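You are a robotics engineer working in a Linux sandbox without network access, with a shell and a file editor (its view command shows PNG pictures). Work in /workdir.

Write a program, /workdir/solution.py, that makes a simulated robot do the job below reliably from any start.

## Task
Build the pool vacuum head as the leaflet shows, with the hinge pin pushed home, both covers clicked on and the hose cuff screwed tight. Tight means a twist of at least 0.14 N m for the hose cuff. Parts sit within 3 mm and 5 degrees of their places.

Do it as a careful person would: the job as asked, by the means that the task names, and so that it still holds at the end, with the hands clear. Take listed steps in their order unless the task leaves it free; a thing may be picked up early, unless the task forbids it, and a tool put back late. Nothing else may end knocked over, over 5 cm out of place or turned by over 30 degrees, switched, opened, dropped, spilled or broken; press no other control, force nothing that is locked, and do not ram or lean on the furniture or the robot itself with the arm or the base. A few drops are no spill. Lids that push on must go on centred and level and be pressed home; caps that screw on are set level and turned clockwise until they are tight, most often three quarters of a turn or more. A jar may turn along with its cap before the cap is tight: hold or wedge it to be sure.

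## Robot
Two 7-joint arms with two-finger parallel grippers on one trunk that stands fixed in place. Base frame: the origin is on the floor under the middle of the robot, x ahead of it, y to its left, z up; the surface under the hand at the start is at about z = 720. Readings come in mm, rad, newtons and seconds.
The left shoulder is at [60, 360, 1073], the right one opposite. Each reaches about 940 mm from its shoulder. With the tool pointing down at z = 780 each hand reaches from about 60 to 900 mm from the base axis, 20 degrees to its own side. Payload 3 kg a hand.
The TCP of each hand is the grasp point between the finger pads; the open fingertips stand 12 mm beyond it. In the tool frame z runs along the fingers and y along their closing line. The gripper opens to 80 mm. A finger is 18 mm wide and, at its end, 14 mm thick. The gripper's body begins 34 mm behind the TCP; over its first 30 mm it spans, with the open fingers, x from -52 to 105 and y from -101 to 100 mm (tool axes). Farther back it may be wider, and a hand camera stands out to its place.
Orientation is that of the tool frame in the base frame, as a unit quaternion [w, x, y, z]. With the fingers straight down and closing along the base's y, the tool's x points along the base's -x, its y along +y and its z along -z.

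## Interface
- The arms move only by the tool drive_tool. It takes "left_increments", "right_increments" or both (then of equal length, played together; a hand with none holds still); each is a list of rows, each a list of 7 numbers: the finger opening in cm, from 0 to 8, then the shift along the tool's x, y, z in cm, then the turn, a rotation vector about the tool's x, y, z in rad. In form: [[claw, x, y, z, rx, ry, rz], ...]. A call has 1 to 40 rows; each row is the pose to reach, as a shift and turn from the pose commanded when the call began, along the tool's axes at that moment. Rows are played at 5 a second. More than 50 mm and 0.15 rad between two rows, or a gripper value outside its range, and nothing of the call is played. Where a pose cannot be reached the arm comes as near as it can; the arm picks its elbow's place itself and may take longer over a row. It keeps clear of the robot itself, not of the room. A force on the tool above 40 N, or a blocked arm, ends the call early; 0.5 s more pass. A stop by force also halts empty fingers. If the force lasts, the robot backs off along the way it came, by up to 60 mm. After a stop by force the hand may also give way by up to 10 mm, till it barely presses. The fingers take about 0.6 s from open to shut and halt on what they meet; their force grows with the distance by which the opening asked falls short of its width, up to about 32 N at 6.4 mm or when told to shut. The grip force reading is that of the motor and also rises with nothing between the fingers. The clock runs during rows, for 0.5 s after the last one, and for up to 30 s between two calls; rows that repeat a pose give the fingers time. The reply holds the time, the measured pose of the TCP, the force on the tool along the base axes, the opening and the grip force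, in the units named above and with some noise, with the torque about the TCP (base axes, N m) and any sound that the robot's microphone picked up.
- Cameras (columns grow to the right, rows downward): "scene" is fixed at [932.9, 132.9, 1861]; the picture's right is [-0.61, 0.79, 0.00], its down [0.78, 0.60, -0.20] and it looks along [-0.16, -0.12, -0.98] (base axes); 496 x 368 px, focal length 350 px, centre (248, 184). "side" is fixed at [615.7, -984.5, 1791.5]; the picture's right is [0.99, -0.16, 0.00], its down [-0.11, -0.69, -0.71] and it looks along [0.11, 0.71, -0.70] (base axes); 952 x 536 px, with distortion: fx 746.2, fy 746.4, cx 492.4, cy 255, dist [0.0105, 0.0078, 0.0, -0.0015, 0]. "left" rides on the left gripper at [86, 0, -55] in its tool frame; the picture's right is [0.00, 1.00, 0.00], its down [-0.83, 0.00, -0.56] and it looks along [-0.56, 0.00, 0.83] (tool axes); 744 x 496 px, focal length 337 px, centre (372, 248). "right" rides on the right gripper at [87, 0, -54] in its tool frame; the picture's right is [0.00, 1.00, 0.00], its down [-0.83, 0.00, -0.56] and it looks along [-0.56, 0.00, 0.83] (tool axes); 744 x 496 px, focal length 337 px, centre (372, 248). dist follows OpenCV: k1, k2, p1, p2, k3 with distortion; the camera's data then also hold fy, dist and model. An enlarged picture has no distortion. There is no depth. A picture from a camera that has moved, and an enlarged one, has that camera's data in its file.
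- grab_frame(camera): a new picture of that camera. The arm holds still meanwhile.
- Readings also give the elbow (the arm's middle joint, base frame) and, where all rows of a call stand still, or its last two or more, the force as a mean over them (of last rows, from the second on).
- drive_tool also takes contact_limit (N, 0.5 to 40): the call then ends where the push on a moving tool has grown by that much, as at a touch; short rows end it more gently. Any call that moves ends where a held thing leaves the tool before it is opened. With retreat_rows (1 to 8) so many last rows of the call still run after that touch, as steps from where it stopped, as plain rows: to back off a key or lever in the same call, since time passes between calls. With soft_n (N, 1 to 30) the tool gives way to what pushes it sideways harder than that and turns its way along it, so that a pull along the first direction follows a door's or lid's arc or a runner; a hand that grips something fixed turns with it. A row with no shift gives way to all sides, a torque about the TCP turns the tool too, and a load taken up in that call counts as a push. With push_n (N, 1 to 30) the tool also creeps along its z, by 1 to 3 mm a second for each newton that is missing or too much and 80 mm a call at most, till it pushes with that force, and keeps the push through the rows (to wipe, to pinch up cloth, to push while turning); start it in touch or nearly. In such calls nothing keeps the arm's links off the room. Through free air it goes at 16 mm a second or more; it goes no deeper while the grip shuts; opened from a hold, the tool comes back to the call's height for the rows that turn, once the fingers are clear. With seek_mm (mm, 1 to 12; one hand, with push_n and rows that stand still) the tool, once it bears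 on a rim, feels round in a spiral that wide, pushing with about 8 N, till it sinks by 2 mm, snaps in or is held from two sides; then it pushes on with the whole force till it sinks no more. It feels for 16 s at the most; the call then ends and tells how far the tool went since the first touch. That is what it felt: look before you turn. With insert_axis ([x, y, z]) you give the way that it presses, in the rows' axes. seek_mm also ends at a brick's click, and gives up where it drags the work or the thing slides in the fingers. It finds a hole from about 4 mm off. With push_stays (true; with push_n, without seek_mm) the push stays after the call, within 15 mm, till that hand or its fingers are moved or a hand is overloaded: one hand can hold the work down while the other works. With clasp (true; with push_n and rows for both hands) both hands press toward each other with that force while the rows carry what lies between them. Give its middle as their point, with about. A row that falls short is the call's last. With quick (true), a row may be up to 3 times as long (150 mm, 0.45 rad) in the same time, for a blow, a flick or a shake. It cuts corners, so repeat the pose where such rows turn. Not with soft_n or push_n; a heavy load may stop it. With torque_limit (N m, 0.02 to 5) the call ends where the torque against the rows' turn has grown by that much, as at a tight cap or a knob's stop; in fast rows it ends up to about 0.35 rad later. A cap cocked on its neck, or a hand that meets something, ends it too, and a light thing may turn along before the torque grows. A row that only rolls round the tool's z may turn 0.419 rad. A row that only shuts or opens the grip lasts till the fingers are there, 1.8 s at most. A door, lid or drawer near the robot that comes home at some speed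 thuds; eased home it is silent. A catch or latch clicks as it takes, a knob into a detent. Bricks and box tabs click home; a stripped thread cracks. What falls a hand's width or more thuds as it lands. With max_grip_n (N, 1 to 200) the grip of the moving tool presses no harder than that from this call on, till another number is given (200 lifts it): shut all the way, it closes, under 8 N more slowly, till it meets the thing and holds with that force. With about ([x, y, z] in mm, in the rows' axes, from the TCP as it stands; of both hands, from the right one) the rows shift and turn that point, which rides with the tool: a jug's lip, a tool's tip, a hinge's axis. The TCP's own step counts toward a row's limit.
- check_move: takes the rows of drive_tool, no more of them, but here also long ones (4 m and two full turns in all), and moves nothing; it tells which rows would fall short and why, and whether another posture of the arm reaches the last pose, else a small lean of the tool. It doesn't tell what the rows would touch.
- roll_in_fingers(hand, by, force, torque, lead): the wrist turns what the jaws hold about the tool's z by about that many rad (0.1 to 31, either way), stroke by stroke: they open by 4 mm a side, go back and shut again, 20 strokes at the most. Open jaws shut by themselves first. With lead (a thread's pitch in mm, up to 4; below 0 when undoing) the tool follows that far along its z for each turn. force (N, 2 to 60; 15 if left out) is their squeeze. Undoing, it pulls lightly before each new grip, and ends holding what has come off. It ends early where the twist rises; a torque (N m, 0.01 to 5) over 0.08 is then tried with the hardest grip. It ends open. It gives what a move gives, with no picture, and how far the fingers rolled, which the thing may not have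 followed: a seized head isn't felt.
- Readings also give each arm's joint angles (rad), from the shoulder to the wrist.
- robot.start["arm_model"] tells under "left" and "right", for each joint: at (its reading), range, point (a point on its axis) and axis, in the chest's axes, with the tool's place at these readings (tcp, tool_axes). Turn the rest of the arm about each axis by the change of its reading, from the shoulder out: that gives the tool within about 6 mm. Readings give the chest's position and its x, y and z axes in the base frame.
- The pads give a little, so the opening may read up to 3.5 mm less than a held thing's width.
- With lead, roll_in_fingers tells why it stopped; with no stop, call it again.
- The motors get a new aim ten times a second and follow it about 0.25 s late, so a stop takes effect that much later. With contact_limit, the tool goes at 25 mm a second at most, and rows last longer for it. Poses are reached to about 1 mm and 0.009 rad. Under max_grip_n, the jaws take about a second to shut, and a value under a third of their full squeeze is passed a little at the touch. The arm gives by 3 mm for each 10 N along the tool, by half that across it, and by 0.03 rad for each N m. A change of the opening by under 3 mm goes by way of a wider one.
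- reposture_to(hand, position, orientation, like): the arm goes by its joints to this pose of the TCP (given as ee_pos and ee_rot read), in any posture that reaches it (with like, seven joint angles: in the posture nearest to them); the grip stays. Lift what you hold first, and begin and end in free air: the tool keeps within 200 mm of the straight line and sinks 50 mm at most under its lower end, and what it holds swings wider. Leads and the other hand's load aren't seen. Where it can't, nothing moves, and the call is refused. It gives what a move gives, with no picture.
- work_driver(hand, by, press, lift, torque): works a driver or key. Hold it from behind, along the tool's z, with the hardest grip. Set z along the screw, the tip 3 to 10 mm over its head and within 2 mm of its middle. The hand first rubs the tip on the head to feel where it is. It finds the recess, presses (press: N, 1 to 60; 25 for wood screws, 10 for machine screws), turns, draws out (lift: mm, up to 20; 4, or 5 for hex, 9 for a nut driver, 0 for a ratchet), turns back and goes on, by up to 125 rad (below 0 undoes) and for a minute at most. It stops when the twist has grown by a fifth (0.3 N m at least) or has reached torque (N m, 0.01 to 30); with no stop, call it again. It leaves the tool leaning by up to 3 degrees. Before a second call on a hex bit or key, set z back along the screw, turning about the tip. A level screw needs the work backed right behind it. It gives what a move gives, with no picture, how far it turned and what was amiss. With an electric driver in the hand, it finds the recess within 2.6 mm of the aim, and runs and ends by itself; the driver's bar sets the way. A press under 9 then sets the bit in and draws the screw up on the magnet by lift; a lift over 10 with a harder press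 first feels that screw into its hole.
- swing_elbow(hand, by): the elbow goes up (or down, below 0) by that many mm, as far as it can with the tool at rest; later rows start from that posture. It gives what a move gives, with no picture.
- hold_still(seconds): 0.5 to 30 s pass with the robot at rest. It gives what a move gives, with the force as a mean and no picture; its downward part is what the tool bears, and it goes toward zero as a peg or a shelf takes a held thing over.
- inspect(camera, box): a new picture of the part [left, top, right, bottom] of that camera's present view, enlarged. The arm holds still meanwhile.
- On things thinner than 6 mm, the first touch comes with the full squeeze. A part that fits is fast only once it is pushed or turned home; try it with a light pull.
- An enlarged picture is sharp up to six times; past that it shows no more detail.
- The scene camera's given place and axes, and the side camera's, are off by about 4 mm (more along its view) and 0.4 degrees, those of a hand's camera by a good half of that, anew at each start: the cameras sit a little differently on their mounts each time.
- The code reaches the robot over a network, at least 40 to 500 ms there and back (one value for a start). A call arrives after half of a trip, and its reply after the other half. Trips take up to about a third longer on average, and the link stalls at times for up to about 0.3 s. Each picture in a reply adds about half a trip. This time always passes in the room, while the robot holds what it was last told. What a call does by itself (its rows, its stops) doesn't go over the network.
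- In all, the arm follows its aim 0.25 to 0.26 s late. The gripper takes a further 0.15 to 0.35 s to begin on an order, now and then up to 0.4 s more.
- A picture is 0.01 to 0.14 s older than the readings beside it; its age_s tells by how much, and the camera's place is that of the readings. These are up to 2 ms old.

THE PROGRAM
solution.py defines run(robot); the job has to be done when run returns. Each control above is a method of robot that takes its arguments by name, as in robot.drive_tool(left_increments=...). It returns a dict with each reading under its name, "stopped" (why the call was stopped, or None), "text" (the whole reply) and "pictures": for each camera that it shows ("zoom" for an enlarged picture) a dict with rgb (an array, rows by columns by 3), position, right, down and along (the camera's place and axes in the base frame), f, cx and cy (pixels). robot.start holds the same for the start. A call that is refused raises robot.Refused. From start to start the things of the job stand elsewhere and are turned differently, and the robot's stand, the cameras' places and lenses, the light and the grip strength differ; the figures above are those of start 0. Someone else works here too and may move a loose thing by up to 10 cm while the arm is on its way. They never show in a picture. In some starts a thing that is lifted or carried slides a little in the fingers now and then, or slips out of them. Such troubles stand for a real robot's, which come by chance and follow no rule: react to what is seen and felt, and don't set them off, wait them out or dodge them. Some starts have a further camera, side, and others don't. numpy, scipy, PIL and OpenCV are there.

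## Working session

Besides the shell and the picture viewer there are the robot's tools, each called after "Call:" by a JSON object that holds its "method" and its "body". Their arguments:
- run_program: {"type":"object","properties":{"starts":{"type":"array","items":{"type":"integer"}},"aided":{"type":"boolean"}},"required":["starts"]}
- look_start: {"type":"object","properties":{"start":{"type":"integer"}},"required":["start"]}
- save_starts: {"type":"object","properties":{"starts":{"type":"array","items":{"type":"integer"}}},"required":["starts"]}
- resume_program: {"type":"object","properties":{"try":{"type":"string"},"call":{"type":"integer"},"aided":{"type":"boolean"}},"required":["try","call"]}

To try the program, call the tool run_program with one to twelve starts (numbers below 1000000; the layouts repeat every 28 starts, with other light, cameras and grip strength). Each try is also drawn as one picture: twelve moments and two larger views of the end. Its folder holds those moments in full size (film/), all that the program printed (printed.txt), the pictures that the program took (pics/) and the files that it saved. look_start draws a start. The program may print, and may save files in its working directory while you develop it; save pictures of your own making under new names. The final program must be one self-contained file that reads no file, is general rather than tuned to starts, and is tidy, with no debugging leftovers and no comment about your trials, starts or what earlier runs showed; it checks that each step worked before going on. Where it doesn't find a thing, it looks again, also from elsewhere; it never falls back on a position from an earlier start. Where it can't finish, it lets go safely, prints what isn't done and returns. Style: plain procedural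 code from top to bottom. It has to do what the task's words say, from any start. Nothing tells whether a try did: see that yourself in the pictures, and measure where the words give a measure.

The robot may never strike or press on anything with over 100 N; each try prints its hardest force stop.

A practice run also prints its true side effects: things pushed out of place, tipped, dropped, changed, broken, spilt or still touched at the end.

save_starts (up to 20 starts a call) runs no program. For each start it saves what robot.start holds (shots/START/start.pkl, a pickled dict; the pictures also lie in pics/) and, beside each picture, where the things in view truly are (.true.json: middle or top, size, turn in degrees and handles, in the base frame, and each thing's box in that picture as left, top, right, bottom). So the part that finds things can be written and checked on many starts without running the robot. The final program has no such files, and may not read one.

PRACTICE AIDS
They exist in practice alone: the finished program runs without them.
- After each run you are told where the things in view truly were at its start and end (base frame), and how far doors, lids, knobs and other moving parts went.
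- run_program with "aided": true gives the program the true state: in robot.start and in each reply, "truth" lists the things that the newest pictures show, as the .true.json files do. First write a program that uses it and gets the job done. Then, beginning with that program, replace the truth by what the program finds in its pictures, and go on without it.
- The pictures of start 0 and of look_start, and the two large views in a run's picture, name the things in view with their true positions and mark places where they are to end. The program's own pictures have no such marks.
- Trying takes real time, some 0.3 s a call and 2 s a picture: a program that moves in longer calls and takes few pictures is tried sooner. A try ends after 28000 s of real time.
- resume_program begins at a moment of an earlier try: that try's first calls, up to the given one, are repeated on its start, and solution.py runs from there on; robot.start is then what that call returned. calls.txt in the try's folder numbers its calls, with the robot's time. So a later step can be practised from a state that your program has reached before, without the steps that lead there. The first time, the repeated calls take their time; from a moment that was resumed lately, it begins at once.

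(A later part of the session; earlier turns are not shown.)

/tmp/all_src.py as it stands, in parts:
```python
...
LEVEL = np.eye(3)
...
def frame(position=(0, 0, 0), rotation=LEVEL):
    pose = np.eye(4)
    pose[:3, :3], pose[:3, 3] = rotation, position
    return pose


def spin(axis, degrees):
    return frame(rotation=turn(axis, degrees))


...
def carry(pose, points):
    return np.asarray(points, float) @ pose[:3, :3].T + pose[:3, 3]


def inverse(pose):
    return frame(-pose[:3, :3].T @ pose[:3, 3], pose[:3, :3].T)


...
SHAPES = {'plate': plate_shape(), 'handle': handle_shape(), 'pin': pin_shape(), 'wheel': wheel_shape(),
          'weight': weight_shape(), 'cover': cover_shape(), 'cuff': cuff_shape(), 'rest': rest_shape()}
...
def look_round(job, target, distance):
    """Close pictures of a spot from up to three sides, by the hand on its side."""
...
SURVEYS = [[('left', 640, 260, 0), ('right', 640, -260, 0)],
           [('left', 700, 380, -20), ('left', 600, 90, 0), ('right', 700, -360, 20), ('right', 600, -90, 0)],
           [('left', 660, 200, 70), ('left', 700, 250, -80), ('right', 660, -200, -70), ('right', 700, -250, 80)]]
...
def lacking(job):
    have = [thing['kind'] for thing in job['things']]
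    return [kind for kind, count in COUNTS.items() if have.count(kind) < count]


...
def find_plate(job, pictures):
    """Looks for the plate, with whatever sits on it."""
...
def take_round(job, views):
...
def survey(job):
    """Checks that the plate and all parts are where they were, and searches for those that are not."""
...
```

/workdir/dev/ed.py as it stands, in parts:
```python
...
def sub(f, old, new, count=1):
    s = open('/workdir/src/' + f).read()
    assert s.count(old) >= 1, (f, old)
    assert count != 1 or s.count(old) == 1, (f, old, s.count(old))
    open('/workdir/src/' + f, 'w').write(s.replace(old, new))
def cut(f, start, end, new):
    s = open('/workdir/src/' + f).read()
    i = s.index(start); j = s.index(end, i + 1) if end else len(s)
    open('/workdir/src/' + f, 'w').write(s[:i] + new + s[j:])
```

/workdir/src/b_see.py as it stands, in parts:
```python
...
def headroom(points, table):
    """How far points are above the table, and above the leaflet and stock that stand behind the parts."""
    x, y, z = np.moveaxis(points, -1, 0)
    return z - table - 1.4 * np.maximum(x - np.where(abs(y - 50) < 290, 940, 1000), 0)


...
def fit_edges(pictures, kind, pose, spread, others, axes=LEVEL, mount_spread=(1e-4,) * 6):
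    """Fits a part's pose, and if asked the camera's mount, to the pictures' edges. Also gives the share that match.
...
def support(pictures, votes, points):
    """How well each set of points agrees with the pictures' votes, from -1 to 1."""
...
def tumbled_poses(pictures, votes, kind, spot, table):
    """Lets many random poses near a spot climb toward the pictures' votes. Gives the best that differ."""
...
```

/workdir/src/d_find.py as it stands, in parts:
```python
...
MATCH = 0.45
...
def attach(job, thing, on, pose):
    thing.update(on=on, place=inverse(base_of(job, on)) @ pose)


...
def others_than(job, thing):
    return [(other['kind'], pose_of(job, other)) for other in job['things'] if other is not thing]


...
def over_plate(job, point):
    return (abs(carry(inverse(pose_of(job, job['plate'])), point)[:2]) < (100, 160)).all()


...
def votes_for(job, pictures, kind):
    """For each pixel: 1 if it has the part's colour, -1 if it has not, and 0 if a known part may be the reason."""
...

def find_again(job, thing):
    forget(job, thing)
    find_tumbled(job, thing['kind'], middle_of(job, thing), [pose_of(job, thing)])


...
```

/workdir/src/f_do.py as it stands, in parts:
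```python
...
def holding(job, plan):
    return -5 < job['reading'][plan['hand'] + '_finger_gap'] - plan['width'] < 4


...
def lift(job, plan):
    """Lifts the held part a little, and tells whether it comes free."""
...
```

```bash
cd /workdir; cat src/e_plan.py
```

```text
# ---------------------------------------------------------------- Choosing hand and grip

PICK_ROOM, RELEASE_ROOM = 14, 7
FRONT = 555   # the table's near edge
HOME = np.array([660, -10, 0])   # x, y and heading at which both hands reach all of the plate


def cloud_of(parts):
    return np.vstack([np.zeros((0, 3))] + [carry(pose, np.vstack([SHAPES[kind]['skin'], SHAPES[kind]['points']]))
                                           for kind, pose in parts])


def clearance(tool, gap, cloud):
    """How near the hand comes to any of the points."""
    shape = hand_shape(round(gap))
    local = carry(inverse(tool), cloud)
    local = local[(abs(local[:, :2]) < 115).all(1) & (local[:, 2] < 22)]
    return min((local @ planes[:, :3].T + planes[:, 3]).max(1).min(initial=10) for planes in shape['planes'])


def crowding(job, tool, gap, cloud, own):
    """How close the hand comes, on its way down, to the table and the cloud. It must not touch its own part either."""
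    room = headroom(carry(tool, hand_shape(round(gap))['corners']), job['table']).min()
    for height in (0, 12, 28, 50):
        if room > 1.5:
            room = min(room, clearance(raised(tool, height), gap, cloud))
        if room <= 1.5 or clearance(raised(tool, height), gap, own) < 1:
            return np.inf
    return max(0, 8 - room) ** 2 / 8


def plan_move(job, thing, goal, choices, whim=0):
    """The easiest way to take a part to the goal: the hand, the grip, and the part's twin at either end.

    A part at the edge of reach may be picked a little askew; the fingers turn it straight as they shut.
    The whim adds chance to the costs, so that a way that has failed is not chosen again and again.
    """
    kind, ends = thing['kind'], (pose_of(job, thing), goal)
    centre = inverse(ends[0]) @ centre_frame(kind, ends[0], LEVEL)
    turns = np.vstack([centre @ spin(Z, skew) @ inverse(centre) @ TWINS[kind] for skew in (0, -12, 12)])
    holds = turns @ np.array([tool for _, tool, _ in choices])[:, None]
    cloud = cloud_of(job['rest'] + [(other['kind'], pose_of(job, other)) for other in job['things']
                                    if other is not thing and other['on'] != kind])
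    riders = [(other['kind'], other['place']) for other in things_on(job, kind) if other['kind'] != 'pin']
    own = cloud_of([(kind, np.eye(4))] + riders)
    costs = np.array([[strain(job, hand, end @ holds) for end in ends] for hand in SIDE])
    costs[..., len(TWINS[kind]):] += np.array([10, np.inf])[:, None, None]
    for k, end in enumerate(ends):
        heights = (end @ holds)[..., 2, :] @ np.c_[hand_shape(0)['corners'], np.ones(len(hand_shape(0)['corners']))].T
        costs[:, k, heights.min(-1) < job['table'] + 1.5] = np.inf
    fixed = [cost for cost, _, _ in choices] + job['chance'].uniform(0, whim, (2, len(choices)))
    checked = np.zeros(costs.shape[1:], bool)
    for _ in range(600):
        totals = costs.min(3).sum(1) + fixed
        arm, grip = np.unravel_index(totals.argmin(), totals.shape)
        if totals[arm, grip] == np.inf:
            break
        twin, (_, tool, width) = costs[arm, :, grip].argmin(1), choices[grip]
        if checked[(0, 1), grip, twin].all():
            return {'hand': list(SIDE)[arm], 'thing': thing, 'grip': tool, 'width': width, 'goal': goal,
                    'cost': totals[arm, grip], 'pick': turns[twin[0]], 'put': turns[twin[1]]}
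        if clearance(tool, width + RELEASE_ROOM, own) < 1:
            costs[:, :, grip] = np.inf
        for end, room in enumerate((PICK_ROOM, RELEASE_ROOM)):
            if not checked[end, grip, twin[end]]:
                checked[end, grip, twin[end]] = True
                costs[:, end, grip, twin[end]] += crowding(job, ends[end] @ holds[grip, twin[end]], width + room,
                                                           cloud, carry(ends[end], own))
    return None


def on_table(job, x, y, heading):
    return frame((x, y, job['table']), turn(Z, heading))


def stance(pose):
    return np.array([*pose[:2, 3], np.degrees(np.arctan2(pose[1, 0], pose[0, 0]))])


def room_beside(plate, points):
    return (abs(carry(inverse(plate), points)[:, :2]) - (90, 150)).max(1).min(initial=99)


def loose_parts(job):
    return [thing for thing in things_on(job, 'table') if thing is not job['plate']]


def plate_path(job):
    """Small steps, clear of the loose parts and the wheels' rest, that take the plate as near to home as it gets."""
    obstacles = job['rest'] + [(thing['kind'], thing['place']) for thing in loose_parts(job)]
    edges = np.vstack([carry(pose, np.vstack([SHAPES[kind]['corners'], SHAPES[kind]['points'][::6]]))
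                       for kind, pose in obstacles])
    origin = stance(pose_of(job, job['plate']))

    def place(cell):
        return on_table(job, *(origin + np.multiply(cell, (5, 5, 2))))

    @lru_cache(None)
    def room(cell):
        return room_beside(place(cell), edges)

    def cost(cell):
        away = np.linalg.norm((origin + np.multiply(cell, (5, 5, 2)) - HOME) * (1, 1, 2))
        overhang = FRONT - carry(place(cell), rectangle(-90, 90, -150, 150, 0))[:, 0].min()
        return away + 2 * max(0, 45 - room(cell)) + 30 * max(0, 30 - room(cell)) + 3 * max(0, overhang)

    paths, frontier = {(0, 0, 0): [place((0, 0, 0))]}, [(0, 0, 0)]
    for _ in range(1500):
        if not frontier or cost(frontier[0]) < 4.1:
            break
        cell = frontier.pop(0)
        for step in product((-1, 0, 1), repeat=3):
            near = tuple(np.add(cell, step))
            if near not in paths and room(near) >= min(14, room(cell)):
                paths[near] = paths[cell] + [place(near)]
                insort(frontier, near, key=cost)
    return paths[min(paths, key=cost)]


def free_place(job, thing, rotation, near):
    """A pose on the table close to a given spot, with room for the part and out of the plate's way."""
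    kind = thing['kind']
    taken = KDTree(cloud_of(others_than(job, thing) + job['rest'] + [('plate', on_table(job, *HOME))])[:, :2])
    spots = np.array(list(product(range(630, 840, 15), range(-380, 461, 15), [0])))
    lying = resting(kind, rotation, np.zeros(2), job['table'] + 1)
    poses = np.array([frame(spot) for spot in spots]) @ lying
    points = spots[:, None, :2] + carry(lying, SHAPES[kind]['skin'][:80])[:, :2]
    room = np.minimum(taken.query(points, distance_upper_bound=50)[0], points[..., 0] - FRONT).min(1)
    costs = np.linalg.norm(spots[:, :2] - near[:2], axis=1) + 20 * np.maximum(40 - room, 0)
    if thing['on'] in SIDE:
        costs += 10 * np.minimum(strain(job, thing['on'], poses @ inverse(thing['place'])), 100)
    return poses[costs.argmin()]


def righted(kind, rotation, share):
    """The rotation, tilted by a share of the way to how the part stands when it is built in."""
    ups = TWINS[kind][:, 2, :3] @ rotation.T
    up = ups[ups[:, 2].argmax()]
    return turn(unit(np.cross(up, Z) + 1e-6 * X), share * np.degrees(np.arccos(min(up[2], 1)))) @ rotation


def plan_aside(job, thing, whim):
    """A way to take a part to a free spot, turning it as nearly upright as one grip allows."""
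    kind, near = thing['kind'], np.array([680, np.clip(middle_of(job, thing)[1], -260, 260)])
    for share in (1, 0.8, 0.62, 0.45, 0.3, 0):
        rotation = righted(kind, pose_of(job, thing)[:3, :3], share)
        goals = [free_place(job, thing, turn(Z, yaw) @ rotation, near) for yaw in (0, 90, 180, 270)]
        plans = [plan for goal in goals if (plan := plan_move(job, thing, goal, GRIPS[kind] + SPARE_GRIPS[kind], whim))]
        if plans:
            return min(plans, key=lambda plan: plan['cost'])
    return None
```

```bash
cd /workdir; cat src/f_do.py; cat dev/wrap.py
```

```text
# ---------------------------------------------------------------- Picking and placing

def over(job, thing, grip):
    """The tool's pose over a part, with the fingertips just above it."""
    tool = pose_of(job, thing) @ grip
    top = carry(pose_of(job, thing), SHAPES[thing['kind']]['corners'])[:, 2].max()
    return raised(tool, top + 22 - tool[2, 3])


def holding(job, plan):
    return -5 < job['reading'][plan['hand'] + '_finger_gap'] - plan['width'] < 4


def let_go(job, hand, gap):
    """Opens the fingers and draws them straight up."""
    for thing in things_on(job, hand):
        attach(job, thing, 'table', pose_of(job, thing))
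    set_fingers(job, hand, gap)
    move(job, hand, raised(job['aim'][hand], 45), 15)


def locate(job, hand, thing):
    """Takes a picture and measures a resting part in it, and the plate if it is on that."""
    pictures = [take_picture(job, hand)]
    return ((thing['on'] == 'table' or measure(job, pictures, job['plate'], STEADY))
            and measure_resting(job, pictures, thing))


def grasp(job, plan):
    """Looks at a part from two heights, comes down on it and shuts the fingers. Tells whether they hold it."""
    hand, thing, grip = plan['hand'], plan['thing'], plan['pick'] @ plan['grip']
    make_room(job, hand)
    job['gap'][hand] = min(plan['width'] + PICK_ROOM, 80)
    travel(job, hand, raised(over(job, thing, grip), 70))
    for _ in range(2):
        if not (locate(job, hand, thing) and move(job, hand, over(job, thing, grip))):
            return False
    plan['origin'] = pose_of(job, thing) @ plan['pick']
    if move(job, hand, pose_of(job, thing) @ grip, contact_limit=5):
        set_fingers(job, hand, 0)
        if holding(job, plan):
            slack = offset(job['tool'][hand], plan['origin'] @ plan['grip']) * (1, 0, 1, 0, 1, 0)
            plan['gripped'] = nudged(np.eye(4), slack) @ inverse(plan['grip'])
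            thing.update(on=hand, place=plan['gripped'])
            return True
    let_go(job, hand, plan['width'] + PICK_ROOM)
    if thing is not job['plate']:
        find_again(job, thing)
    return False


def lift(job, plan):
    """Lifts the held part a little, and tells whether it comes free."""
    hand, start = plan['hand'], job['aim'][plan['hand']]
    if move(job, hand, raised(start, 16), 8) and job['reading'][hand + '_mean force'][2] > -3:
        return holding(job, plan)
    if holding(job, plan):
        move(job, hand, start, contact_limit=8)
    return False


def lower(job, hand):
    """Lowers what the hand holds till it rests on something."""
    for thing in things_on(job, hand):
        lowest = carry(pose_of(job, thing), SHAPES[thing['kind']]['corners'])[:, 2].min()
        move(job, hand, raised(job['aim'][hand], job['table'] - 2 - lowest), contact_limit=4)


def set_down(job, plan, goal):
    """Lowers the held part onto the table and looks at how it lies. One that is stuck or lost is just let go."""
    hand, thing = plan['hand'], plan['thing']
    if holding(job, plan) and lift(job, plan):
        travel(job, hand, raised(goal @ inverse(thing['place']), 25))
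        if holding(job, plan):
            lower(job, hand)
    held = holding(job, plan)
    let_go(job, hand, plan['width'] + PICK_ROOM)
    if held:
        find_again(job, thing)
    else:
        forget(job, thing)


def shift_plate(job, press_pin=False):
    """Slides the plate, held by its hinge, toward home. Tells whether it did.

    With the pin in, that grip presses it home, and the fingers' gap shows that it is.
    """
    plate, path, seat = job['plate'], plate_path(job), SEATS['pin'][0]
    pin = next((thing for thing in job['things'] if thing['kind'] == 'pin' and started_in(job, thing, seat)), None)
    short, choices = (seat_error(job, pin, seat)[0], GRIPS['pinned plate']) if pin else (0, GRIPS['plate'])
    plan = (len(path) > 3 or press_pin) and short < 9.5 and plan_move(job, plate, path[-1], choices)
    if not plan:
        return False
    plan['pick'] = frame(-short / 2 * Y) @ plan['pick']
    if not grasp(job, plan):
        forget(job, plate)
        return True
    hand, path = plan['hand'], [pose @ plan['grip'] for pose in plate_path(job)]
    if pin and job['reading'][hand + '_finger_gap'] < plan['width'] + 1:
        pin.update(on='plate', place=frame(seat), pressed=True)
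    drive(job, hand, [raised(pose, 3) for pose in path] + path[-1:] * 3, contact_limit=12)
    let_go(job, hand, plan['width'] + PICK_ROOM)
    plate['place'] = on_table(job, *stance(plate['place']))
    if not measure(job, [take_picture(job, hand)], plate, STEADY):
        forget(job, plate)
    return True


def make_way(job, thing, whim):
    """For want of a way to the seat: shifts the plate, or else sets aside what keeps it from home, or the part."""
    if not shift_plate(job):
        blocking = [other for other in loose_parts(job)
                    if room_beside(on_table(job, *HOME), cloud_of([(other['kind'], other['place'])])) < 30]
        plan = next((plan for other in blocking + [thing] if (plan := plan_aside(job, other, whim))), None)
        if plan and grasp(job, plan):
            set_down(job, plan, plan['goal'] @ plan['put'])
        else:
            survey(job)


# ---------------------------------------------------------------- Seating the parts

# Aims beside the seat, tried in turn. The pin gets the first two only: it shows too little of how it lies in the hand.
MISSES = 0.7 * np.array([(0, 0, 0), (0, 0, 0), (1, 1, 1), (-1, -1, -1), (1, -1, -1), (-1, 1, 1)])


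def place_on_plate(job, thing):
    """A part's pose in the plate's frame, taking the twin that is turned least."""
    alike = inverse(pose_of(job, job['plate'])) @ pose_of(job, thing) @ TWINS[thing['kind']]
    return untwisted(thing['kind'], alike[np.einsum('kii->k', alike).argmax()], np.eye(4))


def seat_error(job, thing, seat):
    """How far a part is short of its seat, on the whole and at its worst corner, and how far beside its way in."""
    kind, place = thing['kind'], place_on_plate(job, thing)
    points, way = np.vstack([SHAPES[kind]['middle'], SHAPES[kind]['corners']]), unit(ENTRY[kind])
    shifts = carry(place, points) - points - seat
    beside = np.linalg.norm(np.cross(shifts[0], way)) if apart(place, np.eye(4))[1] < 15 else np.inf
    return shifts[0] @ way, (shifts @ way).max(), beside


def sits_in(job, thing, seat):
    short, proud, beside = seat_error(job, thing, seat)
    return -10 < short < 2.8 and proud < 4.2 and beside < 3 and (thing['kind'] not in PRESSED or 'pressed' in thing)


def started_in(job, thing, seat):
    """Whether a pin or cover has begun its way in, so that it only needs a push. A pin sags till it is through."""
    kind, (short, _, beside) = thing['kind'], seat_error(job, thing, seat)
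    return kind in PRESSED and -3 < short < np.linalg.norm(ENTRY[kind]) - 6 and beside < (6 if kind == 'pin' else 3.5)


def tool_for(job, plan, seat, shift):
    return pose_of(job, job['plate']) @ frame(seat + shift) @ plan['put'] @ inverse(plan['thing']['place'])


def measure_both(job, plan):
    """Measures the plate and the held part in one picture, and tells whether both are there."""
    if not holding(job, plan):
        return False
    picture = take_picture(job, plan['hand'])
    if not measure(job, [picture], job['plate'], STEADY):
        forget(job, job['plate'])
        return False
    return measure_held(job, picture, plan)


def line_up(job, plan, seat):
    """Brings the held part to where its way into the seat begins. Tells whether it got there."""
    hand, entry = plan['hand'], ENTRY[plan['thing']['kind']]
    for _ in range(4):
        if not measure_both(job, plan):
            return False
        goal = tool_for(job, plan, seat, entry)
        near = (apart(job['tool'][hand], goal) < (2.5, 2)).all()
        if not move(job, hand, goal, contact_limit=4):
            return False
        if near:
            break
    return True


def straighten(job, plan, seat):
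    """Sets a held part that has begun its way in square to that way, at the depth that it has."""
    hand, thing, plate = plan['hand'], plan['thing'], pose_of(job, job['plate'])
    square = frame(seat + seat_error(job, thing, seat)[0] * unit(ENTRY[thing['kind']]))
    move(job, hand, plate @ square @ inverse(plate @ place_on_plate(job, thing)) @ job['tool'][hand], contact_limit=4)


def push_in(job, plan, seat):
    """Moves the held part along its way into the seat. Tells whether it went far enough to be let go."""
    hand, thing = plan['hand'], plan['thing']
    kind = thing['kind']
    extra, force, slack = PRESS[kind]
    way, release = pose_of(job, job['plate'])[:3, :3] @ unit(ENTRY[kind]), np.linalg.norm(RELEASE[kind])
    for stage in (29, 20, release - extra) if kind == 'pin' else (release - extra,):
        goal = frame(min(0, stage - seat_error(job, thing, seat)[0]) * way) @ job['aim'][hand]
        if kind == 'pin':   # it binds in the hole if it bears up or down
            goal = raised(goal, GIVE * job['reading'][hand + '_force'][2])
        free = move(job, hand, goal, 2.5, contact_limit=force)
        if kind == 'cover' and ('snap' in job['reading']['text'] or not free and plan['pushes']):
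            thing['pressed'] = True
        if not measure_both(job, plan) or seat_error(job, thing, seat)[0] > max(stage + 2.5, release + slack + 1):
            return False
    return True


def put_in(job, plan, seat):
    """Takes the held part to its seat and pushes it in. Tells whether it may be let go there."""
    hand, kind = plan['hand'], plan['thing']['kind']
    plan['pushes'] = started_in(job, plan['thing'], seat)
    if plan['pushes']:
        straighten(job, plan, seat)
        return push_in(job, plan, seat)
    if not (lift(job, plan) and travel(job, hand, tool_for(job, plan, seat, ENTRY[kind] + 20 * Z))):
        return False
    for miss in MISSES[:2] if kind == 'pin' else MISSES:
        if not line_up(job, plan, seat + np.cross(unit(ENTRY[kind]), miss)):
            return False
        start = job['aim'][hand]
        if push_in(job, plan, seat):
            return True
        move(job, hand, start, 10)
    return False


def leave(job, plan, seat):
    """Lets go of the part in its seat, and looks at how it lies."""
    hand, thing = plan['hand'], plan['thing']
    let_go(job, hand, plan['width'] + RELEASE_ROOM)
    attach(job, thing, 'plate', raised(pose_of(job, thing), -np.linalg.norm(RELEASE[thing['kind']])))
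    job['gap'][hand] = 70
    move(job, hand, raised(job['aim'][hand], 5))
    if not (locate(job, hand, thing) and (sits_in(job, thing, seat) or started_in(job, thing, seat))):
        inspect(job)


def give_up(job, plan):
    """Returns the held part to the table, near where it came from, and looks everything over."""
    thing = plan['thing']
    if holding(job, plan) and lacking(job) and lift(job, plan):
        survey(job)
    here = carry(plan['origin'], SHAPES[thing['kind']]['middle'])
    set_down(job, plan, free_place(job, thing, plan['origin'][:3, :3], here))
    survey(job)


def install(job, kind, seat, whim):
    """One attempt to get a part of this kind into the seat. Parts that lie astray on the plate go first."""
    spare = [thing for thing in job['things']
             if thing['kind'] == kind and not any(sits_in(job, thing, other) for other in SEATS[kind])]
    spare = ([thing for thing in spare if started_in(job, thing, seat)]
             or [thing for thing in spare if thing['on'] == 'plate'] or spare)
    if kind == 'pin' and started_in(job, spare[0], seat) and shift_plate(job, press_pin=True):
        return
    goal = pose_of(job, job['plate']) @ frame(seat + RELEASE[kind])
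    plans = [plan for thing in spare if (plan := plan_move(job, thing, goal, GRIPS[kind], whim))]
    plan = min(plans, key=lambda plan: plan['cost'], default=None)
    if not plan:
        make_way(job, spare[0], whim)
    elif not grasp(job, plan):
        survey(job)
    elif put_in(job, plan, seat):
        leave(job, plan, seat)
    else:
        give_up(job, plan)


def empty_seats(job):
    return [(kind, seat) for kind, seats in SEATS.items() for seat in seats
            if not any(thing['kind'] == kind and sits_in(job, thing, seat) for thing in job['things'])]


def assemble(job, last_kind):
    """Fills the seats in the leaflet's order, up to those of this kind."""
    kinds, attempts = list(SEATS)[:list(SEATS).index(last_kind) + 1], []
    find_all(job)
    while steps := [step for step in empty_seats(job) if step[0] in kinds]:
        if attempts.count(steps[0]) > 11:
            raise Unfinished(f'the {steps[0][0]} does not go into its seat')
        install(job, *steps[0], 3 * attempts.count(steps[0]))
        attempts.append(steps[0])
        find_all(job)


# ---------------------------------------------------------------- Screwing

def cuff_grip(job, hand, roll):
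    """The tool upright on the cuff, at this roll from the middle of the wrist's range."""
    spot = carry(pose_of(job, job['plate']), SEATS['cuff'][0] + 41 * Z)
    heading, present = wrist_roll(job, hand, frame(spot, DOWN))
    return frame(spot, turn(Z, heading - present + roll) @ DOWN)


def screw_stroke(job, hand):
    """Turns the gripped cuff clockwise and gives the twist at the end.

    The arm backs off where the twist stops it, so the rest of the way goes in small steps.
    """
    start = job['aim'][hand]
    if not drive(job, hand, [start @ spin(Z, 10 * k) for k in range(1, 23)], push_n=6, torque_limit=0.2):
        for _ in range(14):
            drive(job, hand, [job['aim'][hand] @ spin(Z, 3)] * 3, push_n=6)
            if job['reading'][hand + '_wrist_torque'][2] > 0.33:
                break
    return job['reading'][hand + '_wrist_torque'][2]


def screw_tight(job):
    """Screws the cuff on, stroke by stroke. Tells whether the twist shows it tight."""
    hand, tight = min(SIDE, key=lambda hand: strain(job, hand, cuff_grip(job, hand, 0))), False
    if strain(job, hand, cuff_grip(job, hand, 0)) > 1 and shift_plate(job):
        return False
    make_room(job, hand)
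    job['gap'][hand] = 50
    travel(job, hand, raised(cuff_grip(job, hand, 115), 40))
    for _ in range(8):
        if not (measure(job, [take_picture(job, hand)], job['plate'], STEADY)
                and move(job, hand, cuff_grip(job, hand, 115), contact_limit=5)
                and 33 < set_fingers(job, hand, 0) < 42):
            break
        tight = screw_stroke(job, hand) > 0.28
        set_fingers(job, hand, 50)
        if tight:
            break
        move(job, hand, cuff_grip(job, hand, 115))
    let_go(job, hand, 50)
    one_of(job, 'cuff')['place'] = frame(SEATS['cuff'][0] - (THREAD if tight else THREAD / 2) * Z)
    return tight


# ---------------------------------------------------------------- The job

def begin(robot):
    start = robot.start
    tools = {hand: tool_pose(start, hand) for hand in SIDE}
    mounts = {hand: inverse(tools[hand]) @ listed_camera(start['pictures'][hand]) for hand in SIDE}
    return {'robot': robot, 'reading': start, 'chest': np.array(start['chest position']), 'table': 720.0,
            'tool': tools, 'aim': dict(tools), 'gap': dict.fromkeys(SIDE, 80), 'listed mount': mounts,
            'mount': dict(mounts), 'wood': {}, 'plate': {'kind': 'plate', 'on': 'table', 'place': np.eye(4)},
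            'posture': {hand: list(start[hand + '_joint angles']) for hand in SIDE},
            'things': [], 'rest': [], 'tight': False, 'chance': np.random.default_rng(0)}


def build(job):
    find_all(job)
    job['rest'] = [('rest', on_table(job, *stance(pose))) for kind, pose in others_than(job, None) if kind == 'wheel']
    for _ in range(3):
        shift_plate(job)
        if not lacking(job):
            break
        find_all(job)
    for hand in SIDE:
        if not any(calibrate(job, hand) or survey(job) for _ in range(3)):
            raise Unfinished('cannot measure the plate')
    assemble(job, 'weight')
    inspect(job)
    for _ in range(6):
        assemble(job, 'cuff')
        job['tight'] = job['tight'] or screw_tight(job)
        inspect(job)
        if not lacking(job) and not empty_seats(job):
            job['tight'] = job['tight'] and seat_error(job, one_of(job, 'cuff'), SEATS['cuff'][0])[0] < -THREAD / 2
            if job['tight']:
                return
    raise Unfinished('the last look does not show the head finished')


def run(robot):
    job = begin(robot)
    try:
        build(job)
    except (Unfinished, robot.Refused) as reason:
        left = [f'fit a {kind}' for kind, _ in empty_seats(job)] + ([] if job['tight'] else ['tighten the cuff'])
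        print(f'Not done: {reason}. Left to do: {", ".join(left)}.')
        for hand in SIDE:
            if job['gap'][hand] == 0:
                lower(job, hand)
                let_go(job, hand, job['reading'][hand + '_finger_gap'] + PICK_ROOM)
    for hand in SIDE:
        park(job, hand)


# ================================================================ development wrapper
import pickle as _pk, time as _time, traceback as _tb
np.set_printoptions(suppress=True, precision=1, linewidth=200)
_KIND = {'vacuum head plate':'plate','pole handle':'handle','hinge pin':'pin','vacuum head wheel':'wheel','ballast weight':'weight','wheel cover':'cover','hose cuff':'cuff'}
_S = {'n': 0, 'calls': 0, 'depth': 0, 'truth': None, 'log': open('log.txt', 'w'), 't0': _time.time()}
def _log(*a):
    print('  ' * _S['depth'] + ' '.join(str(x) for x in a), file=_S['log'], flush=True)
class _Robot:
    def __init__(s, r): s.r = r; s.start = r.start; s.Refused = r.Refused
    def __getattr__(s, name):
        def call(**kw):
            _S['calls'] += 1
            rep = getattr(s.r, name)(**kw)
            if name == 'grab_frame':
                _S['shot'] = rep['pictures'][kw['camera']]; _S['truth'] = rep.get('truth'); _S['n'] += 1
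            elif name == 'drive_tool':
                h = 'left' if 'left_increments' in kw else 'right'
                extra = [l for l in rep['text'].split('\n') if not l.startswith(('stopped', 'stops so', 'left_', 'right_', 'chest', 'time_s', 'right joints', 'left joints'))]
                _log('c%d t%.0f' % (_S['calls'], rep['time_s']), h[0], len(kw[h + '_increments']), rep[h + '_ee_pos'], 'gap', rep[h + '_finger_gap'], 'F', rep[h + '_force'], 'Tz', rep[h + '_wrist_torque'][2],
                     {k: v for k, v in kw.items() if 'incr' not in k} or '', 'STOP ' + rep['stopped'].split(':')[-1][:40] if rep['stopped'] else '', extra or '')
            else: _log('c%d' % _S['calls'], name, kw, rep['text'].replace('\n', ' | ')[:700])
            return rep
        return call
def _trace(name, show=lambda *a, **k: '', out=lambda r: r):
    f = globals()[name]
    def g(*a, **k):
        _log('>', name, show(*a, **k)); _S['depth'] += 1
        try: r = f(*a, **k)
        finally: _S['depth'] -= 1
        _log('<', name, out(r)); return r
    globals()[name] = g
_tp = take_picture
def take_picture(job, hand):
    p = _tp(job, hand); p['n'] = _S['n']; p['truth'] = _S['truth']
    shot = {k: v for k, v in _S['shot'].items() if k != 'rgb'}
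    cv2.imwrite('p%03d.png' % p['n'], _S['shot']['rgb'][..., ::-1])
    state = {k: v for k, v in job.items() if k not in ('robot', 'reading')}
    state['reading'] = {k: v for k, v in job['reading'].items() if k not in ('pictures', 'truth', 'arm_model')}
    _pk.dump({'hand': hand, 'shot': shot, 'job': state, 'truth': _S['truth'], 'call': _S['calls']}, open('p%03d.pkl' % p['n'], 'wb'))
    return p
_fe = fit_edges
_S['tries'] = []
def fit_edges(pictures, kind, pose, spread, others, *a, **k):
    r = _fe(pictures, kind, pose, spread, others, *a, **k); _S['fit'] = r; _S['tries'].append(r); _S['pics'] = pictures
    return r
def _truth_error(pic, kind, pose):
    if not pic.get('truth'): return ''
    c = SHAPES[kind]['middle'] if kind != 'plate' else np.array([0, 0, 29.])
    d = [carry(pose, c) - t['centre'] for t in pic['truth'] if _KIND.get(t['name']) == kind]
    return 'true_err %s' % min(d, key=np.linalg.norm) if d else 'no truth'
_me = measure
_fits = []
def measure(job, pictures, thing, spread, *a, **k):
    before = pose_of(job, thing); others = others_than(job, thing); kind = thing['kind']; _S['tries'] = []
    ok = _me(job, pictures, thing, spread, *a, **k); pose = pose_of(job, thing) if ok else _S['fit'][0]
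    col = max(colour_share(p, kind, pose, others) for p in pictures)
    _fits.append({'n': [p['n'] for p in pictures], 'kind': kind, 'before': before, 'pose': pose, 'spread': spread, 'others': others, 'args': a, 'on': thing['on'], 'ok': ok})
    _log('p%s' % [p['n'] for p in pictures], kind, thing['on'], 'OK' if ok else 'FAIL', 'share', '/'.join('%.2f%s' % (r[1], '*' * np.allclose(r[0], pose)) for r in _S['tries']), 'col %.2f' % col, 'moved', offset(before, pose),
         ('place %s' % offset(np.eye(4), thing['place'])[:3]) if thing['on'] == 'plate' else '', _truth_error(pictures[0], kind, pose))
    return ok
_ft = find_tumbled
def find_tumbled(job, kind, spot, guesses=()):
    n = len(job['things']); _S['tries'] = []; others = others_than(job, None); t0 = _time.time()
    _log('> find_tumbled', kind, spot); _S['depth'] += 1
    try: _ft(job, kind, spot, guesses)
    finally: _S['depth'] -= 1
    ok = len(job['things']) > n; tries = _S['tries'][1::2]
    if tries:
        pose = pose_of(job, job['things'][-1]) if ok else max(tries, key=lambda r: r[1])[0]
        _fits.append({'n': [p['n'] for p in _S['pics']], 'kind': kind, 'before': pose, 'pose': pose, 'others': others, 'on': 'tumbled', 'ok': ok})
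        _log('< find_tumbled', ok, [p['n'] for p in _S['pics']], '/'.join('%.2f%s' % (r[1], '*' * np.allclose(r[0], pose)) for r in tries), offset(np.eye(4), pose), _truth_error(_S['pics'][0], kind, pose), '%.0fs' % (_time.time() - t0))
def _things(job): return 'lacking %s ' % lacking(job) + ' '.join('%s%s' % (t['kind'], middle_of(job, t).round().astype(int)) for t in things_on(job, 'table'))
def _plan(p): return p and '%s cost %.1f grip %s' % (p['hand'], p['cost'], offset(frame(rotation=DOWN), p['grip']))
_trace('survey', out=lambda r: _things(_S['job']))
_trace('calibrate', lambda job, hand: hand, lambda r: (r, round(_S['fit'][1], 2), _S['job']['table'], [offset(_S['job']['listed mount'][h], _S['job']['mount'][h]).round(2).tolist() for h in SIDE]))
_gr = grasp
def grasp(job, plan):
    _log('plan', plan['thing']['kind'], middle_of(job, plan['thing']), _plan(plan)); return _gr(job, plan)
_trace('install', lambda job, kind, seat, whim: (kind, seat, whim, 'real %.0f s' % (_time.time() - _S['t0'])))
for _n in ('shift_plate', 'grasp', 'line_up', 'push_in', 'put_in', 'give_up', 'set_down', 'make_way', 'leave', 'screw_tight', 'inspect', 'find_plate'):
    if _n in globals(): _trace(_n)
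_be = begin
def begin(robot):
    _S['job'] = _be(robot); return _S['job']
_run = run
def run(robot):
    try: _run(_Robot(robot))
    except Exception: _log(_tb.format_exc()); raise
    finally:
        _pk.dump(_fits, open('fits.pkl', 'wb'))
        print('pictures', _S['n'], 'calls', _S['calls'], 'real', round(_time.time() - _S['t0']), 'failed fits', sum(not f['ok'] for f in _fits), {k: open('log.txt').read().count(v) for k, v in dict(drops='left the tool', surveys='> survey', inspects='> inspect', installs='> install', aside='> make_way', pushes='> push_in', giveup='> give_up', short='out of reach', repost='reposture_to', tumbled='> find_tumbled').items()})

# injected drops, for testing the recovery only
import os as _os
_DROP = globals().get('_DROP', {})
_rng = np.random.default_rng()
def _drop(job, plan, shift):
    hand = plan['hand']; a = job['aim'][hand]; _log('INJECT drop', plan['thing']['kind'], shift)
    job['gap'][hand] = min(80, plan['width'] + 25)
    drive(job, hand, [a] * 2 + [frame(shift * k / 3) @ a for k in (1, 2, 3)] + [frame(shift) @ a] * 2); move(job, hand, raised(job['aim'][hand], 40)); set_fingers(job, hand, 0)
_lu = line_up
def line_up(job, plan, seat):
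    k = plan['thing']['kind']
    if 'plate' in _DROP.get(k, ()):
        _DROP[k].remove('plate'); hand = plan['hand']
        move(job, hand, frame([*_rng.normal(size=2) * 15, 10]) @ job['aim'][hand]); _drop(job, plan, np.r_[_rng.normal(size=2) * 10, 10]); return False
    return _lu(job, plan, seat)
_li = lift
def lift(job, plan):
    ok = _li(job, plan); k = plan['thing']['kind']
    if ok and 'table' in _DROP.get(k, ()):
        _DROP[k].remove('table'); hand = plan['hand']
        move(job, hand, raised(job['aim'][hand], _rng.uniform(10, 45)) @ spin(unit(_rng.normal(size=3)), 12)); _drop(job, plan, np.r_[_rng.normal(size=2) * 25, 20]); return False
    return ok
```

```bash
cd /workdir; ls runs | tail -20; cat dev/show.py; cat dev/part.sh; cat dev/brief.sh; grep -n "give_up" runs/030_start2/log.txt | head
```

```text
027_start9
028_start1008
028_start1009
028_start1018
028_start1024
028_start1028
028_start1029
028_start1030
028_start1031
028_start1032
028_start1033
028_start1034
028_start1035
029_start1008
030_start1008
030_start2
030_start3
030_start5
030_start6
030_start7
# show.py RUN [-k kind] [-c cols] [-r raw] n n n : overlays of the logged fits
exec(open('/workdir/dev/env.py').read())
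a=sys.argv[1:]; run=glob.glob('/workdir/runs/'+a.pop(0))[0]; kind=None; cols=2; raw=False
while a[0].startswith('-'):
    o=a.pop(0)
    if o=='-k': kind=a.pop(0)
    if o=='-c': cols=int(a.pop(0))
    if o=='-r': raw=True
F=fits(run); ims=[]
for n in map(int,a):
    job,pic=load_pic(run,n)
    th=[{'kind':f['kind'],'pose':f['pose'],'others':f['others'],'c':(0,255,0) if f['ok'] else (255,0,255)} for f in F if n in f['n']]
    sel=[t for t in th if t['kind']==kind]
    if sel:
        px=project(pic,carry(sel[-1]['pose'],SHAPES[kind]['corners'])).clip(0,pic['size']); c=(px.min(0)+px.max(0))/2
        w=min(744,max((px.max(0)-px.min(0))*(1,1.5))*1.3); x0=int(np.clip(c[0]-w/2,0,744-w)); y0=int(np.clip(c[1]-w/3,0,496-w/1.5)); w=int(w); h=int(w/1.5)
        pic['rgb']=pic['rgb'][y0:y0+h,x0:x0+w]; sc=744/w
        im=cv2.resize(pic['rgb'],(744,496),interpolation=cv2.INTER_CUBIC)
        for t in [] if raw else th:
            pts,_=visible_edges(pic,t['kind'],t['pose'],t['others'])
            for u,v in ((project(pic,carry(t['pose'],pts))-(x0,y0)+.5)*(744/w,496/h)-.5): cv2.circle(im,(int(u*8+.5),int(v*8+.5)),9,t['c'],-1,cv2.LINE_AA,3)
    else: im=draw(pic,[] if raw else th,1)
    cv2.putText(im,str(n),(5,22),0,.7,(255,255,0),2); ims.append(im)
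while len(ims)%cols: ims.append(ims[0]*0)
Image.fromarray(np.vstack([np.hstack(ims[i:i+cols]) for i in range(0,len(ims),cols)])).save('/workdir/m0.png')
# part.sh RUN PATTERN FROM TO [nth]
L=/workdir/runs/$1/log.txt; n=$(grep -n "$2" $L | sed -n "${5:-1}p" | cut -d: -f1); sed -n "$((n+$3)),$((n+$4))p" $L | grep -v "plate table OK share 0.[6-9].\* " | sed 's/Tz [-0-9.]*//; s/ col / c/; s/{.contact_limit.: \([0-9]*\)}/L\1/; s/^ *//' | cut -c1-${W:-165}
# brief.sh RUN: the unusual lines of a log
grep -v "^ *c[0-9]" /workdir/runs/$1/log.txt | grep -v " OK share\|True$\|^ *> \(line_up\|push_in\|put_in\|grasp\|leave\|find_plate\|set_down\|shift_plate\)\|None$\|FAIL share 0.00\|^ *plan \|calibrate" | cut -c1-${2:-170}
59:  > give_up 
325:  < give_up None
591:  > give_up 
627:  < give_up None
815:  > give_up 
848:  < give_up None
```

```bash
cd /workdir; sed -n 48,110p runs/030_start2/log.txt | sed 's/Tz [-0-9.]*//; s/^ *//' | cut -c1-190
```

```text
c44 t124 r 3 [668.8, -160.9, 770.2] gap 40.9 F [0.2, 0.1, 0.5]    
c45 t126 r 3 [669.1, -161.0, 739.5] gap 40.9 F [0.4, -0.3, 0.3]  {'contact_limit': 5}  
c46 t128 r 4 [669.1, -161.0, 739.5] gap 25.8 F [-0.3, -0.5, -0.3]    
< grasp True
> put_in 
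c47 t130 r 5 [669.2, -160.8, 755.7] gap 25.8 F [-0.8, -0.1, -0.2]    
c48 t133 r 11 [724.3, 46.0, 818.6] gap 25.8 F [0.3, 0.4, -0.4]    
> line_up 
p[18] plate table FAIL share 0.18/0.23* col 0.86 moved [  0.9 -10.8   0.   -0.2  -0.1  -2.3]  true_err [-58.5 -37.7   0.4]
< line_up False
< put_in False
> give_up 
c50 t136 r 5 [725.8, 46.4, 834.5] gap 25.8 F [-0.1, 0.1, 0.0]    
> survey 
c51 t140 r 17 [619.1, -420.9, 999.2] gap 25.8 F [0.7, -0.3, -0.2]    
c52 t143 l 10 [641.5, 259.6, 1010.5] gap 54.6 F [1.0, -0.1, -0.5]    
c54 t145 r 7 [643.4, -261.2, 1010.9] gap 25.8 F [-0.4, -0.3, -0.4]    
p[19] weight table OK share 0.86* col 1.00 moved [ 0.1 -0.7 -0.  -0.  -0.  -0.3]  true_err [-0.7 -0.3  0.2]
p[19] cuff table FAIL share 0.00* col 0.00 moved [0. 0. 0. 0. 0. 0.]  true_err [ 0.5 -3.2  0.4]
p[20] cuff table FAIL share 0.00* col 0.00 moved [0. 0. 0. 0. 0. 0.]  true_err [ 0.5 -3.2  0.4]
p[19] wheel table FAIL share 0.00* col 0.00 moved [0. 0. 0. 0. 0. 0.]  true_err [ 1.  -3.3 -0.9]
p[20] wheel table FAIL share 0.00* col 0.00 moved [0. 0. 0. 0. 0. 0.]  true_err [ 1.  -3.3 -0.9]
p[19] wheel table FAIL share 0.00* col 0.00 moved [0. 0. 0. 0. 0. 0.]  true_err [ 1.4 -3.3 -1.3]
p[20] wheel table OK share 0.76* col 1.00 moved [ 2.3  2.  -0.   0.  -0.   1.4]  true_err [ 3.2 -0.9 -1.3]
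p[19] weight table OK share 0.75* col 1.00 moved [-0.6  0.3 -0.  -0.  -0.  -0.2]  true_err [-1.4 -0.6  0.2]
p[19] wheel table FAIL share 0.00* col 0.00 moved [0. 0. 0. 0. 0. 0.]  true_err [ 0.3 -2.9 -1. ]
p[20] wheel table FAIL share 0.00* col 1.00 moved [0. 0. 0. 0. 0. 0.]  true_err [ 0.3 -2.9 -1. ]
p[19] cover table OK share 0.83* col 0.95 moved [-0.8 -0.   0.  -0.   0.  -0.1]  true_err [-0.7 -0.   0.9]
p[19] wheel table FAIL share 1.00* col 0.00 moved [ 0.3  1.3 -0.  -0.   0.  -0.3]  true_err [-0.  -1.7 -0.4]
p[20] wheel table OK share 0.66* col 1.00 moved [ 0.4  3.1 -0.  -0.  -0.   0.7]  true_err [-0.3  0.  -0.4]
p[19] weight table OK share 0.74* col 1.00 moved [-0.2  0.5 -0.   0.  -0.  -0.4]  true_err [-1.1  0.4  0.2]
p[19] pin table FAIL share 0.00* col 0.00 moved [0. 0. 0. 0. 0. 0.]  true_err [ 0.3 -3.1  0.8]
p[20] pin table OK share 0.79* col 0.97 moved [-0.5  2.2 -0.  -0.  -0.  -0.5]  true_err [ 0.4 -0.8  0.8]
p[19] cover table OK share 0.76* col 0.97 moved [-1.2 -1.4  0.  -0.   0.  -0.1]  true_err [-0.7 -0.3  0.9]
p[19] weight table OK share 0.83* col 1.00 moved [-0.2  1.5 -0.   0.   0.  -1.2]  true_err [-0.6 -0.1  0.2]
> find_plate 
< find_plate None
> find_tumbled wheel [643.   58.  744.4]
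c56 t156 r 7 [617.5, -418.2, 999.5] gap 25.8 F [0.5, 1.0, -1.1]    
c57 t160 l 17 [641.3, 51.5, 854.9] gap 54.6 F [-0.1, 1.0, 0.0]    
c59 t164 l 13 [649.7, 53.9, 855.0] gap 54.6 F [-0.1, 0.5, 0.4]    
c61 t168 l 13 [648.5, 62.7, 854.6] gap 54.6 F [0.2, 0.7, 0.4]    
< find_tumbled False [21, 22, 23] 0.29* [ 657.4   55.1  738.9 -134.8  102.5  -24.3] true_err [-152.6  270.1   -9.1] 20s
> find_tumbled wheel [841.  538.  744.4]
c63 t175 l 18 [769.7, 578.2, 898.3] gap 54.6 F [-0.5, 1.4, 0.0]    
c65 t179 l 16 [778.6, 487.5, 898.9] gap 54.6 F [-0.1, 0.7, -0.7]    
> find_tumbled wheel [751.  166.  736.4]
c67 t186 l 24 [751.8, 159.8, 846.9] gap 54.6 F [1.1, -0.1, 0.1]    
c68 t187 l 1 [751.0, 158.7, 845.7] gap 54.6 F [-0.1, -1.0, 0.5]    
c70 t190 l 13 [757.5, 162.7, 845.5] gap 54.6 F [0.3, 0.1, 0.1]    
c72 t194 l 13 [755.4, 170.9, 845.7] gap 54.6 F [0.5, -0.5, 0.0]    
< find_tumbled False [26, 27, 28] 0.19/0.18/0.19/0.27*/0.18/0.18/0.21/0.22 [ 762.6  166.6  733.2   -8.7 -158.5   -2.2] true_err [-47.4 381.6 -14.8] 28s
> find_tumbled wheel [943.  538.  744.4]
c74 t206 l 15 [873.1, 579.0, 900.5] gap 54.6 F [0.5, -0.2, 0.5]    
c76 t211 l 16 [881.7, 486.2, 898.8] gap 54.6 F [0.3, -0.5, -0.7]    
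> find_tumbled wheel [811.  508.  776.4]
c78 t217 l 24 [810.5, 501.4, 884.5] gap 54.6 F [-0.5, 0.2, -0.2]    
c79 t218 l 1 [810.4, 501.2, 885.5] gap 54.6 F [0.0, 0.7, -0.2]    
c81 t222 l 13 [818.1, 505.1, 886.5] gap 54.6 F [0.8, -0.9, -0.5]    
c83 t226 l 13 [816.2, 513.5, 886.7] gap 54.6 F [0.5, -0.2, 0.4]    
> find_tumbled cuff [643.   58.  744.4]
c85 t232 l 23 [644.2, 59.2, 871.6] gap 54.6 F [1.3, -0.1, 0.7]    
c87 t236 l 13 [642.3, 59.2, 870.7] gap 54.6 F [0.2, -0.6, 1.1]    
```

```bash
cd /workdir; python dev/show.py 030_start2 19 20
```

```text
(no output)
```

View /workdir/m0.png

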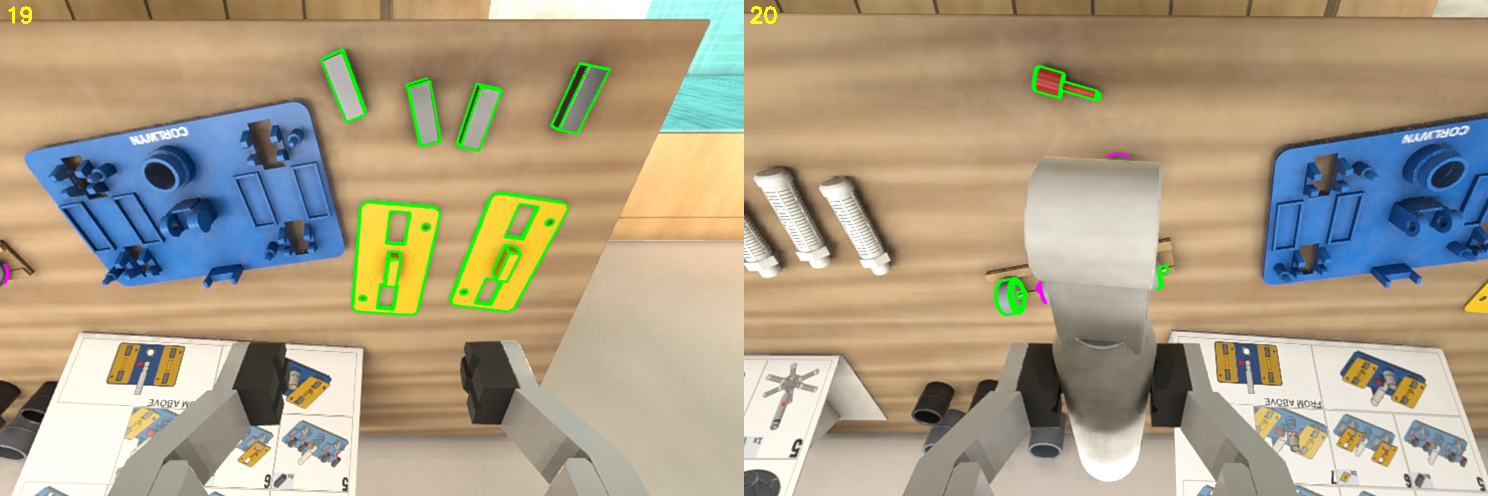

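```bash
cd /workdir; cat dev/ed.py; cat dev/bench.py | head -50; cat dev/bench.sh; cat > /tmp/e.py <<'EOF'
exec(open('/workdir/dev/ed.py').read())
sub('f_do.py', """    if holding(job, plan) and lacking(job) and lift(job, plan):
        survey(job)
""", """    if holding(job, plan) and 'plate' in lacking(job) and lift(job, plan):
        find_plate(job, take_round(job, SURVEYS[0]))
""")
EOF
python /tmp/e.py; grep -n "def give_up" -A9 src/f_do.py
```

```text
import re
def sub(f, old, new, count=1):
    s = open('/workdir/src/' + f).read()
    assert s.count(old) >= 1, (f, old)
    assert count != 1 or s.count(old) == 1, (f, old, s.count(old))
    open('/workdir/src/' + f, 'w').write(s.replace(old, new))
def cut(f, start, end, new):
    s = open('/workdir/src/' + f).read()
    i = s.index(start); j = s.index(end, i + 1) if end else len(s)
    open('/workdir/src/' + f, 'w').write(s[:i] + new + s[j:])
# bench.py PART PARTS [all]: replays find_tumbled cases
exec(open('/workdir/dev/env.py').read())
cv2.setNumThreads(1)
cases=pickle.load(open('/workdir/dev/cases.pkl','rb'))
part,parts=int(sys.argv[1]),int(sys.argv[2])
ids=[i for i,c in enumerate(cases) if c['ok']=='False' or not c['near'] or i%5==0]
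if sys.argv[3:]: ids=range(len(cases)) if sys.argv[3]=='all' else list(map(int,sys.argv[3:]))
_fe=fit_edges; tries=[]
def fit_edges(*a,**k):
    r=_fe(*a,**k); tries.append(r); return r
for i in list(ids)[part::parts]:
    c=cases[i]; loaded=[load_pic(c['run'],n) for n in c['ns']]; job=loaded[0][0]; job.setdefault('rest',[])
    look_round=lambda *a: [p for _,p in loaded]
    n=len(job['things']); t0=time.time(); tries.clear(); find_tumbled(job,c['kind'],c['spot'])
    ok=len(job['things'])>n; e=sh=None
    if ok:
        pose=pose_of(job,job['things'][-1]); sh=max(s for p,s in tries if np.allclose(p,pose))
        e=np.linalg.norm(middle_of(job,job['things'][-1])-c['truth']['centre']) if c['truth'] else 999
    verdict='GOOD' if ok and e<3 else 'WRONG' if ok else 'miss' if c['near'] else 'none'
    print(i,c['run'][14:],c['kind'],c['ns'][0],'was',c['ok'],verdict,'err %.1f share %.2f'%(e,sh) if ok else 'best %.2f'%max([s for _,s in tries],default=0),'%.0fs'%(time.time()-t0),flush=True)
cd /workdir; export OMP_NUM_THREADS=1 OPENBLAS_NUM_THREADS=1
out=$1; shift
python dev/bench.py 0 2 "$@" > /tmp/b0.txt 2>&1 & python dev/bench.py 1 2 "$@" > /tmp/b1.txt 2>&1; wait
sort -n /tmp/b0.txt /tmp/b1.txt > dev/$out.txt; awk '{print $3,$7}' dev/$out.txt | sort | uniq -c | tr '\n' ';'; echo
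241:def give_up(job, plan):
242-    """Returns the held part to the table, near where it came from, and looks everything over."""
243-    thing = plan['thing']
244-    if holding(job, plan) and 'plate' in lacking(job) and lift(job, plan):
245-        find_plate(job, take_round(job, SURVEYS[0]))
246-    here = carry(plan['origin'], SHAPES[thing['kind']]['middle'])
247-    set_down(job, plan, free_place(job, thing, plan['origin'][:3, :3], here))
248-    survey(job)
249-
250-
```

```bash
cd /workdir; cat > /tmp/e.py <<'EOF'
exec(open('/workdir/dev/ed.py').read())
cut('d_find.py', 'def find_tumbled', 'def find_again', '''def best_sighting(job, pictures, votes, kind, poses):
    """Fits a part from each of these poses. Gives the best one's share of matching edges, its votes and its pose."""
    found, others = [], others_than(job, None)
    for pose in poses:
        for spread in ((4, 4, 4, 8, 8, 8), (2, 2, 2, 4, 4, 4)):
            pose, share = fit_edges(pictures, kind, pose, spread, others)
        middle = carry(pose, SHAPES[kind]['middle'])
        lowest = carry(pose, SHAPES[kind]['corners'])[:, 2].min() - job['table']
        if -3 < lowest < (70 if over_plate(job, middle) else 25) and headroom(middle, job['table']) > 0:
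            found.append((share, support(pictures, votes, carry(pose, SHAPES[kind]['skin'][:300])), pose))
    return max(found, key=lambda sighting: sighting[0] + sighting[1] / 2, default=(0, 0, None))


def find_tumbled(job, kind, spot, guesses=()):
    """Looks closely at a spot for a part that lies any way up, or on other things."""
    pictures = look_round(job, spot, 150 + 1.5 * SHAPES[kind]['radius'])
    if not pictures:
        return
    votes, centre = votes_for(job, pictures, kind), frame(SHAPES[kind]['skin'].mean(0))
    share, backing, pose = best_sighting(job, pictures, votes, kind,
                                         [*guesses, *tumbled_poses(pictures, votes, kind, spot, job['table'])])
    if 0.3 < share < 0.7:
        flipped = [pose @ centre @ spin(axis, 180) @ inverse(centre) for axis in LEVEL]
        share, backing, pose = best_sighting(job, pictures, votes, kind, [pose, *flipped])
    if share > MATCH + 0.05 and backing > 0.15:
        thing = {'kind': kind}
        attach(job, thing, 'plate' if over_plate(job, carry(pose, SHAPES[kind]['middle'])) else 'table', pose)
        job['things'].append(thing)


''')
EOF
python /tmp/e.py; sh dev/bench.sh bench2 95 96 102 103 104; cat dev/bench2.txt; grep -E "^(95|96|102|103|104) " dev/bench1.txt
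```

```text
      2 cover WRONG;      1 cover miss;      2 cuff miss;
95 030_start3 cuff 120 was False miss best 0.38 15s
96 030_start3 cuff 123 was False miss best 0.39 15s
102 030_start7 cover 121 was False WRONG err 17.0 share 0.55 18s
103 030_start7 cover 124 was False WRONG err 16.8 share 0.58 17s
104 030_start7 cover 131 was False miss best 0.50 13s
95 030_start3 cuff 120 was False miss best 0.36 10s
96 030_start3 cuff 123 was False miss best 0.38 9s
102 030_start7 cover 121 was False WRONG err 17.0 share 0.55 12s
103 030_start7 cover 124 was False WRONG err 16.8 share 0.58 13s
104 030_start7 cover 131 was False miss best 0.50 12s
```

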